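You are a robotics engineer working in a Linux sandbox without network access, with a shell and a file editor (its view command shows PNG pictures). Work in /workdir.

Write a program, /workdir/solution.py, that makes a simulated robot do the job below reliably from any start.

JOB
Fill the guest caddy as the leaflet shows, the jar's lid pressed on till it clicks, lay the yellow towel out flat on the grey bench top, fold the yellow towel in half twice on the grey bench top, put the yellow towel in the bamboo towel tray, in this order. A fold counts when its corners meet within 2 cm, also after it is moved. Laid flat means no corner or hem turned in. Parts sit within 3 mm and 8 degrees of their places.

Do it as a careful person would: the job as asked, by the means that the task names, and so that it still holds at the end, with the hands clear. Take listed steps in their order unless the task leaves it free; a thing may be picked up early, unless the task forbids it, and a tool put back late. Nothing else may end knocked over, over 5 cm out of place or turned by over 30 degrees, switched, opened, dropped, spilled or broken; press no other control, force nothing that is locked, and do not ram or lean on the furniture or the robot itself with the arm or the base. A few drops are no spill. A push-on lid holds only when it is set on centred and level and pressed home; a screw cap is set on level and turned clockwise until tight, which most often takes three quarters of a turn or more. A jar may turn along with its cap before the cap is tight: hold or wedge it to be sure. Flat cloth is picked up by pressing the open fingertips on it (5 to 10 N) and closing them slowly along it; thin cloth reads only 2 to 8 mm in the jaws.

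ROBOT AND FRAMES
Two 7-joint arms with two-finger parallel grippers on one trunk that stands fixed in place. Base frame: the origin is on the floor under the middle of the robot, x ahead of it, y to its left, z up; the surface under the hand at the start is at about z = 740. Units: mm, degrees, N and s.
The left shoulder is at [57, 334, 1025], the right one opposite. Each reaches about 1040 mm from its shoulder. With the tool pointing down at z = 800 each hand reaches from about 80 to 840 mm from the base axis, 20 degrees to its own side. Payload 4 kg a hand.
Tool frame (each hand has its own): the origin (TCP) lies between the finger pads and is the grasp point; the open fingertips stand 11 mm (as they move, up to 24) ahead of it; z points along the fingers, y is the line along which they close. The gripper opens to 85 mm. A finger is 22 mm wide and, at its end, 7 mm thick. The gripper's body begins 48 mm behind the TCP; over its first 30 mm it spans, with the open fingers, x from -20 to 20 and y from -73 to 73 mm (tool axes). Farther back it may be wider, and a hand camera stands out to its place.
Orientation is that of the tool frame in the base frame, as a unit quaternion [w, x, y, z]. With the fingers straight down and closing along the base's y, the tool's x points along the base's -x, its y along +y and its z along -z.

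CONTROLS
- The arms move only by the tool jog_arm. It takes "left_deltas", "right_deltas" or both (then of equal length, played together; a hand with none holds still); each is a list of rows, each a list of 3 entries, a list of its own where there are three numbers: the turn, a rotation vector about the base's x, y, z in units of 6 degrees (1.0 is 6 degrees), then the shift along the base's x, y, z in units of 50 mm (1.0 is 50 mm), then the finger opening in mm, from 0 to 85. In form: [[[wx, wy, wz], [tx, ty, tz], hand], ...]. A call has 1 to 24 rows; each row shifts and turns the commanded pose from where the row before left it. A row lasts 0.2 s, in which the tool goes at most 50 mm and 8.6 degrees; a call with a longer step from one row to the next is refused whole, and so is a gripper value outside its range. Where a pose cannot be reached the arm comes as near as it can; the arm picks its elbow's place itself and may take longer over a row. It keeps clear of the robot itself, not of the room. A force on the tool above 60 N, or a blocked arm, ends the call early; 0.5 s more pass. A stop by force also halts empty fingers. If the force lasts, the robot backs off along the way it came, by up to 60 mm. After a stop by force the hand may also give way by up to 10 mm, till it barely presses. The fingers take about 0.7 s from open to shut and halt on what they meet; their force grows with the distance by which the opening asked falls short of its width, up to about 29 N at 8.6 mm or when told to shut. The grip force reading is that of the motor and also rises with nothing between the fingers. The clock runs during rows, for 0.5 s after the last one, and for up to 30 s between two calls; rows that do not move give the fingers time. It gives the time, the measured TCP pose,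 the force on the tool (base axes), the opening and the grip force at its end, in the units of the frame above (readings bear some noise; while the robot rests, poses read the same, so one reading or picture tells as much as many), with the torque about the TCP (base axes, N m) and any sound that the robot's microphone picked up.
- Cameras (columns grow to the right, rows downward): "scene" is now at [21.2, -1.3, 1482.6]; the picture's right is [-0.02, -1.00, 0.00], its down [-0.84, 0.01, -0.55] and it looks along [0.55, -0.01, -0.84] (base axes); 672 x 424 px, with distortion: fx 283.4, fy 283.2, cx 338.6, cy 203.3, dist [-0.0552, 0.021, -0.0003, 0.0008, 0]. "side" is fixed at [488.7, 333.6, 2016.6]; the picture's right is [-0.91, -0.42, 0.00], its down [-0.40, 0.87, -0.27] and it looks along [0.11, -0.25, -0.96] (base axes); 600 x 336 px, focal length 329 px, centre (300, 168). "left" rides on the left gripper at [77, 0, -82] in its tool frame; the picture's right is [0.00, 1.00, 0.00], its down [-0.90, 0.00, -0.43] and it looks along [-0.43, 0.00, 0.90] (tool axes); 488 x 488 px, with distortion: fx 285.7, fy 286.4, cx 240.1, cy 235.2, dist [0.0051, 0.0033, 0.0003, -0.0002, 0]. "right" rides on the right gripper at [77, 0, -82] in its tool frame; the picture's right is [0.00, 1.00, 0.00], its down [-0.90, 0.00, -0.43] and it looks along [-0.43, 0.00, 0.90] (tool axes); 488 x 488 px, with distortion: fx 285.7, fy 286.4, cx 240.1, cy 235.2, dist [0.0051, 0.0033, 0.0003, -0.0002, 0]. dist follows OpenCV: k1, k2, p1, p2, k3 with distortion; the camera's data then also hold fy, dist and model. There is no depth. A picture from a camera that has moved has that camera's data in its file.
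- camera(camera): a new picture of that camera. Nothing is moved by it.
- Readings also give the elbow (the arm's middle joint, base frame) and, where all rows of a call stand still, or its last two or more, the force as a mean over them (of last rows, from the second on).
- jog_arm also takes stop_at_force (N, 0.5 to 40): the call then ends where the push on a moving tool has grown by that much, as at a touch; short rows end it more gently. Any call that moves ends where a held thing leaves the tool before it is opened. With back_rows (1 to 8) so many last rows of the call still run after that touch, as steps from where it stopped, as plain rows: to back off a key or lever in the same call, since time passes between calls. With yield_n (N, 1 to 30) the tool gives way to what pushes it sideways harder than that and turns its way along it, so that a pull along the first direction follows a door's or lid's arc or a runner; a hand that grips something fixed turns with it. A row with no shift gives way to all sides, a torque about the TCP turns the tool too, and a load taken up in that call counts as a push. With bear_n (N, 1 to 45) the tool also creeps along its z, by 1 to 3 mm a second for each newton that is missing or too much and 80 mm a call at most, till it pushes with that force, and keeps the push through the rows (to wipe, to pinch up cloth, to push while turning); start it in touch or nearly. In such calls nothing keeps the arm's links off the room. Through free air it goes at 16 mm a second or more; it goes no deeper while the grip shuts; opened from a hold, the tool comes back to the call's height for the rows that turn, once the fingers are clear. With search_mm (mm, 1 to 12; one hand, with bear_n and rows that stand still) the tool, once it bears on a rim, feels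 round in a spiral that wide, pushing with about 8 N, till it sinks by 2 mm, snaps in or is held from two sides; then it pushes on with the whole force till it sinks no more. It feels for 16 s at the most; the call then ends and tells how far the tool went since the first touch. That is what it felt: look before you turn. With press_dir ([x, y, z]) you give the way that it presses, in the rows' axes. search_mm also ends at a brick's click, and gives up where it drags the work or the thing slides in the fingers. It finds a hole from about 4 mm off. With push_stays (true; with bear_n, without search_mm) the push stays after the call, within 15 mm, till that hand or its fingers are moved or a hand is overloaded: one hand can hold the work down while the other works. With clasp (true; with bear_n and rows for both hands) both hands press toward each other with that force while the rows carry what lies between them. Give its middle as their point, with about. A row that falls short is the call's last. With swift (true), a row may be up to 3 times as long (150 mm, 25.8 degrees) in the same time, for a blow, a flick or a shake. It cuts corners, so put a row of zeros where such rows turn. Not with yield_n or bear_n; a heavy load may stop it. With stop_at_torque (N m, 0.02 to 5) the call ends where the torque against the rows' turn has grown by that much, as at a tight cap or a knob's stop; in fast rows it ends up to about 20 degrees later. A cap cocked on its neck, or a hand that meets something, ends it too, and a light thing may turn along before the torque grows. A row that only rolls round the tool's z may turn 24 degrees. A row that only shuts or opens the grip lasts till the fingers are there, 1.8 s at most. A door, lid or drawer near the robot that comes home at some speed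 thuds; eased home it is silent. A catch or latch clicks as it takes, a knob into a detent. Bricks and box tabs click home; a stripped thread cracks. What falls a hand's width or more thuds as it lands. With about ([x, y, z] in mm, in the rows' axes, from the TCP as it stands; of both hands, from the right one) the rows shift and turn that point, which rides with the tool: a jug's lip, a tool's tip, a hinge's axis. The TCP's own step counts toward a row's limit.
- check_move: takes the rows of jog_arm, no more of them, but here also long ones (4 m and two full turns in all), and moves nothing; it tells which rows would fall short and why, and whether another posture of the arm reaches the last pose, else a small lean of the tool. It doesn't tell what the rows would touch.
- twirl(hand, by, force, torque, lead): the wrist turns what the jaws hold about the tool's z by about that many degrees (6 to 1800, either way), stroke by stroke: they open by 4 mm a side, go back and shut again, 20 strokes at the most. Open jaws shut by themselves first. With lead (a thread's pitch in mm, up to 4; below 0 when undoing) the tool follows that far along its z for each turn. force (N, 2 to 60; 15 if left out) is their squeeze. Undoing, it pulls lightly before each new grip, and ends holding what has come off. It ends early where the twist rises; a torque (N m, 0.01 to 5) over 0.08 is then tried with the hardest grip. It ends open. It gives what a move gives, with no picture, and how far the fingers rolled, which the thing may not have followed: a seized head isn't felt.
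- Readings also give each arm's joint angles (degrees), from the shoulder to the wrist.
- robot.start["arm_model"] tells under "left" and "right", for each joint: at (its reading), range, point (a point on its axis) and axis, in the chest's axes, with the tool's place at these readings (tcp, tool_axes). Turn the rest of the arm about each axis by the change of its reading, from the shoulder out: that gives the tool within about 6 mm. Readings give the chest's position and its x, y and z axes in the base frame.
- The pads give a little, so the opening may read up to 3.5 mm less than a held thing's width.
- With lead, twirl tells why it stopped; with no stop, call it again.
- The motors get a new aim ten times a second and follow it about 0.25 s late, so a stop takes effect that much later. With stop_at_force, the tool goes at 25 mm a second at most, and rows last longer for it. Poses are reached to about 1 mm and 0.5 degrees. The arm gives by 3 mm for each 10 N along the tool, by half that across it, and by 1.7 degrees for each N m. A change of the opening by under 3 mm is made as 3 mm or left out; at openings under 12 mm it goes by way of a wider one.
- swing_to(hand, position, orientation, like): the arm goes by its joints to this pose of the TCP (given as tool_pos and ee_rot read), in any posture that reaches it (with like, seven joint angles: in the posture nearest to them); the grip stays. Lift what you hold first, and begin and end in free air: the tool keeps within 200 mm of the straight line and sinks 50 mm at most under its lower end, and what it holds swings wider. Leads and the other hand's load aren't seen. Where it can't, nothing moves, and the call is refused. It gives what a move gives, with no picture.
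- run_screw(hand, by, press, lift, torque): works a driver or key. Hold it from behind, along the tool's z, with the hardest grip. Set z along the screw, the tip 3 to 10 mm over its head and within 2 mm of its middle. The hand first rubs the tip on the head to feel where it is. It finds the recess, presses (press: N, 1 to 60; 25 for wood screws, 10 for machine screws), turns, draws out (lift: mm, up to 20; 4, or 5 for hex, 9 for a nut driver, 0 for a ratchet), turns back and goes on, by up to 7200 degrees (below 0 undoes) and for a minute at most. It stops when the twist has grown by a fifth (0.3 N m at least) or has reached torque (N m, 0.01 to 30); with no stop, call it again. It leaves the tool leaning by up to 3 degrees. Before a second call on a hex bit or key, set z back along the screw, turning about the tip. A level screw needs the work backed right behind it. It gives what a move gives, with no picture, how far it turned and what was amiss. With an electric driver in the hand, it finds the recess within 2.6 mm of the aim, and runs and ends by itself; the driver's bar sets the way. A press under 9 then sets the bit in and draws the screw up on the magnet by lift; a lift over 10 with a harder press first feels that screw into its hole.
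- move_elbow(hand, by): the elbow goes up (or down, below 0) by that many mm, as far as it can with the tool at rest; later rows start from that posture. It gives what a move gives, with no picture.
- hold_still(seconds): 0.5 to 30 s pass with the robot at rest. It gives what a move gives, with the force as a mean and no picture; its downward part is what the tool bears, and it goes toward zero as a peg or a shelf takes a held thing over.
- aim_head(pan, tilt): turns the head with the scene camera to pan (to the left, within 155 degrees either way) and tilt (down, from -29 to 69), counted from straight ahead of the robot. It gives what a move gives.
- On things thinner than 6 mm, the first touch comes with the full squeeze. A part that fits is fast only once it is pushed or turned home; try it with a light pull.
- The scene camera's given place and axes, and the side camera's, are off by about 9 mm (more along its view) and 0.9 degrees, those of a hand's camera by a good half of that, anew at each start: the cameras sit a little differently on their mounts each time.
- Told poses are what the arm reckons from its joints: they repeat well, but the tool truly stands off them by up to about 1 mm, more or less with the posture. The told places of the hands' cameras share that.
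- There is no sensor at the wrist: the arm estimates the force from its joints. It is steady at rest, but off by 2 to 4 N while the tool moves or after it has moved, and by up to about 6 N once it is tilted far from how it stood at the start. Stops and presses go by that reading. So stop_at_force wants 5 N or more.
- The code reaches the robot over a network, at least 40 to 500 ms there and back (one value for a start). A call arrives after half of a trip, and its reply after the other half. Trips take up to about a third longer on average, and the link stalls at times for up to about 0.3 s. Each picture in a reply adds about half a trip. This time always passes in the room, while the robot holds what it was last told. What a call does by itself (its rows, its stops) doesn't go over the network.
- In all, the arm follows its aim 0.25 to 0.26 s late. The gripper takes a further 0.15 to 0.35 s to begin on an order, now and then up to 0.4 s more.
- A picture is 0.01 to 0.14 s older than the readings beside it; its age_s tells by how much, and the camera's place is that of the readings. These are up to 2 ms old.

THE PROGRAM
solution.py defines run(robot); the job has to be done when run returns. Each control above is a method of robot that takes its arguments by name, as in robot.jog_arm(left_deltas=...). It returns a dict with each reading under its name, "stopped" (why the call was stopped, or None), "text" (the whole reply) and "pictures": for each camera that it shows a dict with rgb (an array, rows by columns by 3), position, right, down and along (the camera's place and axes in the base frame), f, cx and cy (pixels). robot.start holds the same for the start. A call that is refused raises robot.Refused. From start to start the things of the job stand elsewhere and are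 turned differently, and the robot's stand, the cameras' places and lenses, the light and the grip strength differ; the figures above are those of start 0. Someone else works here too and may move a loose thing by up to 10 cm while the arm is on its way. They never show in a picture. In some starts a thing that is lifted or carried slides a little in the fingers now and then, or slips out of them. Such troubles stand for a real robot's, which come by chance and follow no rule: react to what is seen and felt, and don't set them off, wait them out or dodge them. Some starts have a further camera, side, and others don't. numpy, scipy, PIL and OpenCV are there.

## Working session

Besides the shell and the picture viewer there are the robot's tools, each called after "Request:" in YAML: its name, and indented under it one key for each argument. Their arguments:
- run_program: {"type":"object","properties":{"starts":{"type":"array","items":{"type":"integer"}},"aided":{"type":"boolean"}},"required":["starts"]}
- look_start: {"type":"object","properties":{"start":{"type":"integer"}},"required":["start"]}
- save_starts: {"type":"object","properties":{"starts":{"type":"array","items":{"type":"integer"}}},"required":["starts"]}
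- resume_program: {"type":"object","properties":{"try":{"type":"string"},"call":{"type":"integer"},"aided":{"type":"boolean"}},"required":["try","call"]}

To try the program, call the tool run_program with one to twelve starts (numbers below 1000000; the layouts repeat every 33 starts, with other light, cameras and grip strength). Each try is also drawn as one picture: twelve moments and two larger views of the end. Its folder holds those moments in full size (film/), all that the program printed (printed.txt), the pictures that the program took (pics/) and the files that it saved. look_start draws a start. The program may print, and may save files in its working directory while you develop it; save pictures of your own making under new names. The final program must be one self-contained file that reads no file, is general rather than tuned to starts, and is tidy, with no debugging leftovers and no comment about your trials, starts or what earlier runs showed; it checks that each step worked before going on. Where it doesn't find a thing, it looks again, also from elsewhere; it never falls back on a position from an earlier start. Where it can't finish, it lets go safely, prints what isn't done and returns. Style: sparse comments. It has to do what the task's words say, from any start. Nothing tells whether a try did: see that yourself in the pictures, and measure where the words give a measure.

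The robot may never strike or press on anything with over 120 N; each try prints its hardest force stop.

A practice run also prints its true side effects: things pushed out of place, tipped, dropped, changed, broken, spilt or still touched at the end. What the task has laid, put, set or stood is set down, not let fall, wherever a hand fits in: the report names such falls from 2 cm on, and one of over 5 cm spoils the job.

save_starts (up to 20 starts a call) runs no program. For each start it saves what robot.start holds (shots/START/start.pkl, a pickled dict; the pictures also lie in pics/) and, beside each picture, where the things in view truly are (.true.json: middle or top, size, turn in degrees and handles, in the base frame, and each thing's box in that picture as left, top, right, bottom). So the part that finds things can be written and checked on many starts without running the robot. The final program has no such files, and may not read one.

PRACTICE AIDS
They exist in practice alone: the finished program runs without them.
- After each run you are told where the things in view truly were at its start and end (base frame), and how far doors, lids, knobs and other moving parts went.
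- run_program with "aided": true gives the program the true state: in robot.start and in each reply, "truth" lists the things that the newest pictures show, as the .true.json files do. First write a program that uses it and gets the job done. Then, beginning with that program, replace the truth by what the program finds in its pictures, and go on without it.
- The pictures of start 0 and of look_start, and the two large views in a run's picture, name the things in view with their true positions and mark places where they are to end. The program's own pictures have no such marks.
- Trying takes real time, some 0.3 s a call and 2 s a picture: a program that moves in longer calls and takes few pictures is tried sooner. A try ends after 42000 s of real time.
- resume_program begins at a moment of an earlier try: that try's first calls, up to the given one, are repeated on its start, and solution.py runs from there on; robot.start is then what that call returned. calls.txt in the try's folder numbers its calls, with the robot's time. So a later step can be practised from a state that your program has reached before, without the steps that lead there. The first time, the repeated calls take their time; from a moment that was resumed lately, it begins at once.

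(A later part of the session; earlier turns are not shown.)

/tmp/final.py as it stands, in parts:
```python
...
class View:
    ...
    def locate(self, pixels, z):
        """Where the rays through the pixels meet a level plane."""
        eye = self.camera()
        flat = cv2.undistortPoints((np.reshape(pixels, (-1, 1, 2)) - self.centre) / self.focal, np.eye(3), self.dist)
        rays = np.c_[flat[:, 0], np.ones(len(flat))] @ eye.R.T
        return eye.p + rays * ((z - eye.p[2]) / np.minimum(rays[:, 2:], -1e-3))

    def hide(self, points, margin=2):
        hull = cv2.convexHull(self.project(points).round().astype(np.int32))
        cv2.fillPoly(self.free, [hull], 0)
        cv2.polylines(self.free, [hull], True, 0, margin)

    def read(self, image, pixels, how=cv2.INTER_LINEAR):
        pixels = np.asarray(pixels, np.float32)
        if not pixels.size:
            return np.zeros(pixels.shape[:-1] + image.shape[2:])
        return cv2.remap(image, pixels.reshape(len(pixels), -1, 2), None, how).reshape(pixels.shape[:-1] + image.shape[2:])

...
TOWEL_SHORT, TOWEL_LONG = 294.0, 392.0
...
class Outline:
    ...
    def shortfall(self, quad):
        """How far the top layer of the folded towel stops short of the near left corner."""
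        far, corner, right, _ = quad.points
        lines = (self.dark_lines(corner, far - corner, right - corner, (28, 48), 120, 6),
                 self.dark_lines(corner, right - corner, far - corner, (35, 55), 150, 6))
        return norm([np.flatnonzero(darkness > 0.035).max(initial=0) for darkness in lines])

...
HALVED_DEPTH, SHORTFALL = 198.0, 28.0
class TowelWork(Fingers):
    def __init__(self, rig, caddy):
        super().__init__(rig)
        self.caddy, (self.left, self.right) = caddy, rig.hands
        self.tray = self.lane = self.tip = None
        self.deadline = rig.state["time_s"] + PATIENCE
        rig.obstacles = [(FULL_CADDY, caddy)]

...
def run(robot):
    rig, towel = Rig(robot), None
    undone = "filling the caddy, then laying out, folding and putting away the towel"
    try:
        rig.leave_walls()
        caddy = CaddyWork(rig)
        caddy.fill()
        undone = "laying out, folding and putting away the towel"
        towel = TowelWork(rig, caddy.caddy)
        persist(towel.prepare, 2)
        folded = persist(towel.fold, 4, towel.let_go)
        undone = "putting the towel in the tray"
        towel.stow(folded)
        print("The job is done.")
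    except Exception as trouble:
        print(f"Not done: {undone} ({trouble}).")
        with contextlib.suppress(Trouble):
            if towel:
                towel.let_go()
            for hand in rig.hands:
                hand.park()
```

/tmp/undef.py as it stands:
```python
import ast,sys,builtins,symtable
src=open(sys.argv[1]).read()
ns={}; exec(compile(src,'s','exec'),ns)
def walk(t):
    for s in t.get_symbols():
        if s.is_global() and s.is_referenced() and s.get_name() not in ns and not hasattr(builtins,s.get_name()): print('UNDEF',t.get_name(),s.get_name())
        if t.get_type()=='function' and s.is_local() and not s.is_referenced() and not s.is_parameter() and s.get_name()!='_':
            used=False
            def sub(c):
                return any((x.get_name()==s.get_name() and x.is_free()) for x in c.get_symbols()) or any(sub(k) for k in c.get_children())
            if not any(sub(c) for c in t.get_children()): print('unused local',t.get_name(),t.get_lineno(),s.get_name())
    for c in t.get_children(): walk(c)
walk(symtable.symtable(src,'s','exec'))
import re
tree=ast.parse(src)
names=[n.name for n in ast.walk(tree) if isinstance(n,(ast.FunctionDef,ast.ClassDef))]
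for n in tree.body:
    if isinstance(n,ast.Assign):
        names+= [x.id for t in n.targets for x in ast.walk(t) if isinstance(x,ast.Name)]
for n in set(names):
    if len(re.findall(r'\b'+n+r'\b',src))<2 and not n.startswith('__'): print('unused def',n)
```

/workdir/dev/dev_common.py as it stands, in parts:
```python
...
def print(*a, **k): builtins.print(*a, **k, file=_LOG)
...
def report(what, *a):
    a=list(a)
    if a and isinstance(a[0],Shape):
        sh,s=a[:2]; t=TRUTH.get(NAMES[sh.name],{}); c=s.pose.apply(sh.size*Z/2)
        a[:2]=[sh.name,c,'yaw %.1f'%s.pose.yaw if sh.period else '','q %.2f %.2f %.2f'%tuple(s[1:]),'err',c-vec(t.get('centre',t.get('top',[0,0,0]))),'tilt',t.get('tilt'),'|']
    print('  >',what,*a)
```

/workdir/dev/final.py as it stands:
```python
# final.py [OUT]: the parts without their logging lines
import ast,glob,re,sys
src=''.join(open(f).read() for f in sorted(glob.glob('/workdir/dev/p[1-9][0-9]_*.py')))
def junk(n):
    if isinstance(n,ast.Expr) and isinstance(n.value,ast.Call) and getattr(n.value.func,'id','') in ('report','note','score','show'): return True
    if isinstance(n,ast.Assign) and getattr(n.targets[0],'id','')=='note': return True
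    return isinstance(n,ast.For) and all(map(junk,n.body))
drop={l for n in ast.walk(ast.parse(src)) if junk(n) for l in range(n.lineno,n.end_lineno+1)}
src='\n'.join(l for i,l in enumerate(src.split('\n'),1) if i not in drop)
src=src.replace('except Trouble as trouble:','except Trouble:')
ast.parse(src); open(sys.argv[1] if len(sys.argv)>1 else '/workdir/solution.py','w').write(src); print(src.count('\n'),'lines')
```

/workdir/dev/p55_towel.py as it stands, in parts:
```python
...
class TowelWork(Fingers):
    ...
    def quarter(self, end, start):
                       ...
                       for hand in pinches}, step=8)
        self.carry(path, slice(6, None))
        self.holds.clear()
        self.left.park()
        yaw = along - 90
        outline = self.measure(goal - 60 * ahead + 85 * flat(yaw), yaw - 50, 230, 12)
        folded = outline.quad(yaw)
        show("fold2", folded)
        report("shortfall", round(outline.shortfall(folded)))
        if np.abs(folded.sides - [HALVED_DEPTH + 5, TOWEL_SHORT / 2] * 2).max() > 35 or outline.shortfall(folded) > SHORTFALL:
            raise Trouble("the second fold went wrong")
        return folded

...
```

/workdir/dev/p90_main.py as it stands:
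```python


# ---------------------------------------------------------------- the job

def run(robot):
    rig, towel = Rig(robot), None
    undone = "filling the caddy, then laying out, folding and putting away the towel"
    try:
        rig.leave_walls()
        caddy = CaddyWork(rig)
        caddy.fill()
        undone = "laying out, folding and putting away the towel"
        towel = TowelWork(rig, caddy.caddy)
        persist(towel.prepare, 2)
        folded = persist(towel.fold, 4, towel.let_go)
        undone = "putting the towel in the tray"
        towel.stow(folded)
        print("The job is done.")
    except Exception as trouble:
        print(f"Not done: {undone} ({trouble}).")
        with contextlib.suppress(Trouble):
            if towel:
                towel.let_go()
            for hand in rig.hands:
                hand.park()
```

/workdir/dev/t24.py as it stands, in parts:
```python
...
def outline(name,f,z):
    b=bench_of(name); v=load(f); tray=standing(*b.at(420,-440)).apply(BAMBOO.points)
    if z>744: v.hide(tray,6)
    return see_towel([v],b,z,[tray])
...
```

```bash
cd /workdir; grep -n 'CAMERA_TILT' dev/p*.py; grep -n -A8 'def locate' dev/p*.py; sed -n 1,45p dev/p10_core.py; cat dev/p40_outline.py | sed -n 128,160p
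```

```text
dev/p10_core.py:21:CAMERA_TILT = 25.5
dev/p20_vision.py:54:    def locate(self, pixels, z):
dev/p20_vision.py-55-        """Where the rays through the pixels meet a level plane."""
dev/p20_vision.py-56-        eye = self.camera()
dev/p20_vision.py-57-        flat = cv2.undistortPoints((np.reshape(pixels, (-1, 1, 2)) - self.centre) / self.focal, np.eye(3), self.dist)
dev/p20_vision.py-58-        rays = np.c_[flat[:, 0], np.ones(len(flat))] @ eye.R.T
dev/p20_vision.py-59-        return eye.p + rays * ((z - eye.p[2]) / np.minimum(rays[:, 2:], -1e-3))
dev/p20_vision.py-60-
dev/p20_vision.py-61-    def hide(self, points, margin=2):
dev/p20_vision.py-62-        hull = cv2.convexHull(self.project(points).round().astype(np.int32))
"""Fills the guest caddy, then lays out, folds and puts away the yellow towel.

Lengths are in mm and angles in degrees, in the base frame unless a name says otherwise.
"""
import contextlib
import copy
import functools
import itertools
from collections import namedtuple

import cv2
import numpy as np
from scipy.ndimage import gaussian_filter1d, maximum_filter1d, minimum_filter1d
from scipy.optimize import least_squares
from scipy.spatial.transform import Rotation

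X, Y, Z = np.eye(3)
DOWN = np.diag([-1.0, 1.0, -1.0])
BENCH_WIDTH, BENCH_DEPTH, WALL_GAP, FRONT_LIP = 1140.0, 780.0, 17.0, 11.0
CAMERA_AT = np.array([77.0, 0.0, -82.0])
CAMERA_TILT = 25.5
JOINT_STEP = 10.0
PRESS = {"press_dir": [0, 0, -1]}
TOOL_BALLS = np.array([[0, 0, -260, 48], [0, 0, -210, 46], [0, 0, -165, 46], [0, 0, -120, 42], [0, 30, -70, 36],
                       [0, -30, -70, 36], [0, 22, -20, 22], [0, -22, -20, 22], [0, 14, 10, 15], [0, -14, 10, 15],
                       [82, 0, -93, 32], [52, 24, -180, 28], [52, -24, -180, 28]], float)


class Trouble(Exception):
    """A step did not work out."""


def persist(step, tries, mend=lambda: None):
    """Repeats a step till it works, mending things after each failure."""
    for left in reversed(range(tries)):
        try:
            return step()
        except Trouble as trouble:
            report("Trouble", trouble)
            mend()
            if not left:
                raise


# ---------------------------------------------------------------- geometry
        return [(a, b) for a, b in itertools.permutations(square, 2) if -30 < norm(b.p - a.p) - TOWEL_SHORT < 12
                and abs(wrap(heading(b.p - a.p) - a.inward + 45)) < 22 and abs(wrap(heading(a.p - b.p) - b.inward - 45)) < 22]

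    def dark_lines(self, origin, along, across, stretch, depth, width):
        """For each millimetre across, how much darker than its flanks a line along the stretch is."""
        points = origin + np.arange(*stretch)[:, None, None] * unit(along) + np.arange(depth)[:, None] * unit(across)
        cells = np.float32((points - self.grid.origin) / self.grid.cell)
        profile = gaussian_filter1d(cv2.remap(self.light, cells[..., ::-1], None, cv2.INTER_LINEAR).mean(0), width / 6)
        return (np.minimum(np.roll(profile, width), np.roll(profile, -width)) - profile)[:-width] * (np.arange(depth - width) >= width)

    def face_down(self, quad):
        """Whether the woven L runs round the near left or far right corner; that way up, the weave skews the first fold wrongly."""
        def darkness(i):
            long, short = quad.points[i ^ 1] - quad.points[i], quad.points[3 - i] - quad.points[i]
            return (self.dark_lines(quad.points[i], short, long, (25, 95), 195, 12)[135:].max()
                    + self.dark_lines(quad.points[i], long, short, (100, 140), 145, 12)[90:].max())

        report("marks", [round(darkness(i), 3) for i in range(4)])
        return max(map(darkness, (1, 3))) > max(map(darkness, (0, 2))) + 0.015

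    def shortfall(self, quad):
        """How far the top layer of the folded towel stops short of the near left corner."""
        far, corner, right, _ = quad.points
        lines = (self.dark_lines(corner, far - corner, right - corner, (28, 48), 120, 6),
                 self.dark_lines(corner, right - corner, far - corner, (35, 55), 150, 6))
        return norm([np.flatnonzero(darkness > 0.035).max(initial=0) for darkness in lines])

    def span(self, yaw, depth=45):
        """The left and the right end of the near side, each where the lines that enclose its corner meet."""
        axes = turn(Z, yaw)[:2, :2]
        x, y = (self.rim @ axes).T
        sides = y[x < x.min() + depth].max(), y[x < x.min() + depth].min()
        return [axes @ (x[np.abs(y - side) < depth].min(), side) for side in sides]
```

```bash
cd /workdir; cat dev/p50_cloth.py
```

```text
# ---------------------------------------------------------------- handling cloth

LEANS = {0: 0, 16: 1.6, -16: 1.6, 30: 3, -30: 3}
HOVER = 130.0
THINNEST, TWO_LAYERS, THICKEST = 2.2, 5.0, 24.0
Spot = namedtuple("Spot", "p height along tilt", defaults=(0.0,))


class Missed(Trouble):
    """The fingers shut on nothing."""


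def flat(degrees):
    return toward(degrees)[:2]


class Pinch(namedtuple("Pinch", "p along thickness opening dip follow force corner", defaults=(3.0, 52.0, 0.0, True, 10.0, None))):
    """Fingers that close on the line along, which points into the cloth; the outer one may dip to the bench beside it."""

    @classmethod
    def on_hem(cls, corner, side):
        """A flat layer only gathers along a hem; side is -1 for the one clockwise of the corner's middle line."""
        along = corner.inward + side * corner.angle / 2
        return cls(corner.p + 31 * flat(along) + 11 * flat(along - 90 * side), along, corner=corner)

    @classmethod
    def across(cls, corner):
        """A corner that is creased already gathers across its middle line."""
        depth = np.clip(28 / np.tan(np.radians(corner.angle / 2)), 26, 60)
        return cls(corner.p + depth * flat(corner.inward), corner.inward + 90, 3, 36, 0, False, 7, corner)

    def spot(self, corner, height, inward):
        """Where the fingertips are when the pinched corner is at a place."""
        turned = inward - self.corner.inward
        return Spot(corner + turn(Z, turned)[:2, :2] @ (self.p - self.corner.p), height, self.along + turned)

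    @property
    def sweep(self):
        """The hand follows its outer finger, so that the inner one keeps the rest of the towel in place."""
        return toward(self.along) * self.follow * (self.opening / 2 - 4)


class Hold:
    """A pinch, with the side that the hand faces and its lean about the closing line."""

    def __init__(self, hand, pinch, twist, lean):
        self.hand, self.pinch, self.twist, self.lean = hand, pinch, twist, lean
        down = self.pose(Spot(pinch.p, pinch.thickness + 2, pinch.along), level=pinch.opening > 0)
        R = turn(toward(pinch.along + 90), -np.degrees(pinch.dip / (pinch.opening + 7))) @ down.R
        self.down = Pose(down.apply([0, 0, 24]) - 24 * R[:, 2] - pinch.dip / 2 * Z, R)

    def pose(self, spot, level=False):
        """The tool's pose with the fingertips at a spot; its tilt leans the wrist ahead."""
        R = turn(toward(spot.along + 90), spot.tilt) @ facing(spot.along + self.twist, self.lean)
        tips = vec(spot.p, self.hand.rig.bench.z + spot.height)
        pose = self.hand.eased(Pose(tips - 24 * R[:, 2], R), R[:, 1] if level else None)
        return pose.shifted(Z * 11 * np.abs(pose.R[2, :2]).sum())

    @property
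    def place(self):
        return self.hand.pose.apply([0, 0, 24])[:2]

    @property
    def along(self):
        return self.hand.pose.R[:, 1] * -np.sign(self.twist)


class Fingers:
    """Pinches, carries and drags cloth. A path is a function that gives the spots for a hold."""

    def __init__(self, rig):
        self.rig, self.holds = rig, {}

    def plan(self, pinches, path):
        """The cost of the best holds for the pinches, and those holds with their poses."""
        @functools.cache
        def option(hand, twist, lean):
            if hand in pinches:
                hold = Hold(hand, pinches[hand], twist, lean)
                poses = [hand.eased(hold.down.shifted(HOVER * Z)), hold.down, *map(hold.pose, path(hold))]
                strain, q, _ = hand.route(poses[0], poses[1:], heed=len(pinches) == 1)
            else:
                hold, q = self.holds[hand], hand.joints
                poses = [hand.pose, hand.pose, *map(hold.pose, path(hold))]
                track = hand.chain.follow(q, poses)
                strain = min(hand.strain(track), 9) if track else np.inf
            return strain, hold, poses, strain < 10 and [hand.chain.body(q) for q in hand.chain.stations(q, poses)]

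        hands = [hand for hand in self.rig.hands[::-1] if hand in pinches or hand in self.holds]
        manners = [((twist, lean), cost) for twist in (90, -90) for lean, cost in LEANS.items()]
        choices = itertools.product(*[manners if hand in pinches else [((0, 0), 0)] for hand in hands])
        best, chosen = np.inf, None
        for choice in sorted(choices, key=lambda choice: sum(cost for _, cost in choice)):
            cost = sum(cost for _, cost in choice)
            if cost >= best:
                break
            options = [option(hand, *manner) for hand, (manner, _) in zip(hands, choice)]
            if all(bodies for *_, bodies in options):
                gap = min(map(apart, options[0][3], options[1][3])) if len(hands) == 2 else np.inf
                cost += sum(strain for strain, *_ in options) + max(0, 30 - gap) / 5
                if gap > 12 and cost < best:
                    best, chosen = cost, [(hold, poses) for _, hold, poses, _ in options if hold.hand in pinches]
        return best, chosen

    def reach(self, path, *choices):
        """Sets the fingers down for the first choice of pinches that comes easily, else for the best one."""
        best, chosen = np.inf, None
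        for rank, pinches in enumerate(choices):
            if best > 4 + 3 * rank:
                cost, holds = self.plan(pinches, path)
                if cost + 3 * rank < best:
                    best, chosen = cost + 3 * rank, holds
        if chosen is None:
            raise Trouble("the towel cannot be taken there")
        report("plan", round(best, 1), [(h.hand.name, h.twist, h.lean, h.pinch.opening, h.pinch.p) for h, _ in chosen])
        for hold, poses in chosen:
            other = self.rig.other(hold.hand)
            if other not in self.holds and hold.hand.route(poses[0], poses[1:])[0] >= 10:
                other.park()
            hold.hand.travel(poses[0], poses[1:], grip=hold.pinch.opening)
            self.holds[hold.hand] = hold
        self.rig.move({hold.hand: [hold.down.shifted(30 * Z), hold.down] for hold, _ in chosen}, step=25)
        return [hold for hold, _ in chosen]

    def pinch(self, path, *choices, tries=2):
        holds = self.reach(path, *choices)
        steps, force = np.linspace(0, 1, 8), holds[0].pinch.force
        for attempt in range(tries):
            for hold in holds if attempt else ():
                hold.hand.shift(15 * Z, grip=10)
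                hold.hand.move(hold.down.shifted(15 * Z), grip=hold.pinch.opening)
                hold.hand.move(hold.down)
            self.rig.play({hold.hand: [(hold.hand.pose, hold.pinch.opening)] * 3 for hold in holds}, bear_n=force, **PRESS)
            self.rig.play({hold.hand: [(hold.hand.pose.shifted(went * hold.pinch.sweep), hold.pinch.opening * (1 - shut))
                                       for went, shut in zip([0, *steps, 1], [*steps, 1, 1])] for hold in holds},
                          bear_n=force, **PRESS)
            if self.rig.stopped or max(hold.hand.opening for hold in holds) > 17:
                self.rig.play({hold.hand: [(hold.hand.pose, hold.hand.opening * (1 - shut)) for shut in (*steps, 1)]
                               for hold in holds}, bear_n=force, **PRESS)
            report("pinched", [hold.hand.opening for hold in holds])
            if any(hold.hand.opening > THICKEST for hold in holds):
                self.release(*self.holds)
                raise Trouble("the pinch caught something else than the towel")
            holds = [hold for hold in holds if hold.hand.opening < THINNEST]
            if not holds:
                return
        raise Missed("the pinch caught no cloth")

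    def carry(self, path, part=slice(None), step=35, **options):
        self.rig.move({hand: [hold.pose(spot) for spot in path(hold)[part]] for hand, hold in self.holds.items()},
                      step=step, **options)

    def shake(self, by):
        self.rig.play({hand: [(hand.pose.shifted(sign * by), 0) for sign in (1, -1, 1, -1, 0)] for hand in self.holds}, swift=True)

    def release(self, *hands):
        """Undoes the pinch, so that the gathered cloth unrolls outward."""
        holds = [self.holds[hand] for hand in hands]
        ends = {hold: hold.hand.eased(hold.hand.pose.shifted(-norm(hold.pinch.sweep) * unit(hold.along * [1, 1, 0]))) for hold in holds}
        self.rig.play({hold.hand: [(hold.hand.pose.blend(end, t), 16 + t * (hold.pinch.opening - 16)) for t in np.linspace(0, 1, 6)]
                       for hold, end in ends.items()})
        self.withdraw(*hands)

    def withdraw(self, *hands):
        for hand in hands:
            self.holds.pop(hand, None)
        self.rig.move({hand: [hand.pose.shifted(30 * Z), hand.eased(hand.pose.shifted(HOVER * Z))] for hand in hands}, roughly=True)

    def drag(self, strokes, thickness=3.0):
        """Presses shut fingers on the cloth and slides it from one point to another."""
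        def path(hold):
            return [Spot(p, thickness + 2, 0) for p in np.linspace(*strokes[hold.hand], 4)[1:]]

        self.reach(path, {hand: Pinch(start, 0, thickness, 0) for hand, (start, _) in strokes.items()})
        self.carry(path, step=10, bear_n=5, **PRESS)
        self.withdraw(*strokes)

    def slide(self, hand, start, along, stations, thickness):
        """Presses open fingers on a folded cloth and slides it through stations of place and heading."""
        height = thickness - 8

        def path(_):
            return [Spot(place, height, turned) for place, turned in stations]

        hold, = self.reach(path, {hand: Pinch(start, along, thickness, 72, follow=False)})
        hand.stay(6, bear_n=7, **PRESS)
        height = hand.pose.p[2] - hold.down.p[2] + thickness + 2
        self.carry(path, step=12, bear_n=5, **PRESS)
        self.withdraw(hand)
```

```bash
cd /workdir; python3 - <<'E'
import re
def sub(f,a,b):
    s=open(f).read(); assert a in s,(f,a); open(f,'w').write(s.replace(a,b))
sub('dev/p10_core.py','CAMERA_TILT = 25.5\n','')
s=open('dev/p20_vision.py').read()
i=s.index('    def locate('); j=s.index('    def hide(')
open('dev/locate.py','w').write(s[i:j]); open('dev/p20_vision.py','w').write(s[:i]+s[j:])
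sub('dev/p40_outline.py','"""Whether the woven L runs round the near left or far right corner; that way up, the weave skews the first fold wrongly."""','"""Whether the weave\'s L-shaped line runs round the near left or the far right corner."""')
sub('dev/p55_towel.py','self.tray = self.lane = self.tip = None','self.tray = self.lane = self.tip = self.shortfall = None')
sub('dev/p55_towel.py','''        report("shortfall", round(outline.shortfall(folded)))
        if np.abs(folded.sides - [HALVED_DEPTH + 5, TOWEL_SHORT / 2] * 2).max() > 35 or outline.shortfall(folded) > SHORTFALL:''','''        self.shortfall = outline.shortfall(folded)
        report("shortfall", round(self.shortfall))
        if np.abs(folded.sides - [HALVED_DEPTH + 5, TOWEL_SHORT / 2] * 2).max() > 35 or self.shortfall > SHORTFALL:''')
sub('dev/p90_main.py','''        print("The job is done.")''','''        print(f"All steps are done; the towel's top layer stops about {towel.shortfall:.0f} mm short of the corner.")''')
E
python3 dev/final.py /tmp/final.py; python3 /tmp/undef.py /tmp/final.py | grep -v 'unused local\|UNDEF top'
(cat /tmp/final.py; echo '_final=run'; cat dev/dev_common.py dev/x8.py; echo 'run=guarded(_final)') > solution.py
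time dev/mockall.sh fake40.py 3 16 17 24 ; for i in 3 16 17 24; do grep -E 'LIMIT|ARMS|Error|Trouble|done' /tmp/mock_$i.txt | head -5; tail -1 /tmp/mock_$i.txt; done
```

```text
2102 lines
All steps are done; the towel's top layer stops about 0 mm short of the corner.
75.76602077484131
   !!!!! ARMS 24
   !!!!! ARMS 25
   !!!!! ARMS 25
   !!!!! ARMS 23
   !!!!! ARMS 18
55.617607831954956
All steps are done; the towel's top layer stops about 0 mm short of the corner.
61.15029740333557
All steps are done; the towel's top layer stops about 0 mm short of the corner.
60.299607276916504
real	2m17.883s
user	4m11.316s
sys	0m0.568s
```

```bash
cd /workdir; grep -B3 -E 'ARMS' /tmp/mock_16.txt | cut -c1-150 | head -24; grep -E 'done' /tmp/mock_16.txt; python3 dev/final.py; cp solution.py final_v1.py; grep -c 'shots\|open(' solution.py; tail -28 solution.py
```

```text
#268 jog_a t=0.0 w=54 {'bear_n': 10.0, 'press_dir': [0, 0, -1]} l [ 356.6 -315.   771.5] j[ 55  69 -41  56  58  62 118] F[0. 0. 0.] o6.5 r [ 479.  -40
#269 jog_a t=0.0 w=54  l [ 419.6 -228.2  858.1] j[ 39  56 -47  70  55  60 124] F[0. 0. 0.] o6.5 r [ 542.4 -317.3  863.9] j[ -2  35  -4  94   3  51 140
#270 camera left 
   !!!!! ARMS 24
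#271 jog_a t=0.0 w=54  l [ 454.2 -176.4  811.2] j[ -2  82 -73  87  45  31 150] F[0. 0. 0.] o6.5 r [ 574.2 -268.2  818.8] j[ 21  63   6  55  15  91 124
   !!!!! ARMS 25
#272 jog_a t=0.0 w=54  l [ 461.4 -166.3  785.6] j[ -3  84 -72  86  46  31 153] F[0. 0. 0.] o6.5 r [ 582.  -258.2  793.9] j[ 21  66   6  52  15  91 123
   !!!!! ARMS 25
#273 jog_a t=0.0 w=54  l [ 461.4 -166.3  785.6] j[ -3  84 -72  86  46  31 153] F[0. 0. 0.] o16.0 r [ 582.  -258.2  793.9] j[ 21  66   6  52  15  91 12
   !!!!! ARMS 23
#274 jog_a t=0.0 w=54  l [ 450.7 -180.9  805.7] j[ -1  82 -72  87  45  30 150] F[0. 0. 0.] o70.0 r [ 569.  -276.1  809.4] j[ 20  62   6  58  16  89 12
   !!!!! ARMS 18
All steps are done; the towel's top layer stops about 0 mm short of the corner.
2102 lines
0
                return
            quad, over_rim = outline.quad(self.tray.yaw), beyond.min() < 0
        raise Trouble("the towel is not all in the tray")


# ---------------------------------------------------------------- the job

def run(robot):
    rig, towel = Rig(robot), None
    undone = "filling the caddy, then laying out, folding and putting away the towel"
    try:
        rig.leave_walls()
        caddy = CaddyWork(rig)
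        caddy.fill()
        undone = "laying out, folding and putting away the towel"
        towel = TowelWork(rig, caddy.caddy)
        persist(towel.prepare, 2)
        folded = persist(towel.fold, 4, towel.let_go)
        undone = "putting the towel in the tray"
        towel.stow(folded)
        print(f"All steps are done; the towel's top layer stops about {towel.shortfall:.0f} mm short of the corner.")
    except Exception as trouble:
        print(f"Not done: {undone} ({trouble}).")
        with contextlib.suppress(Trouble):
            if towel:
                towel.let_go()
            for hand in rig.hands:
                hand.park()
```

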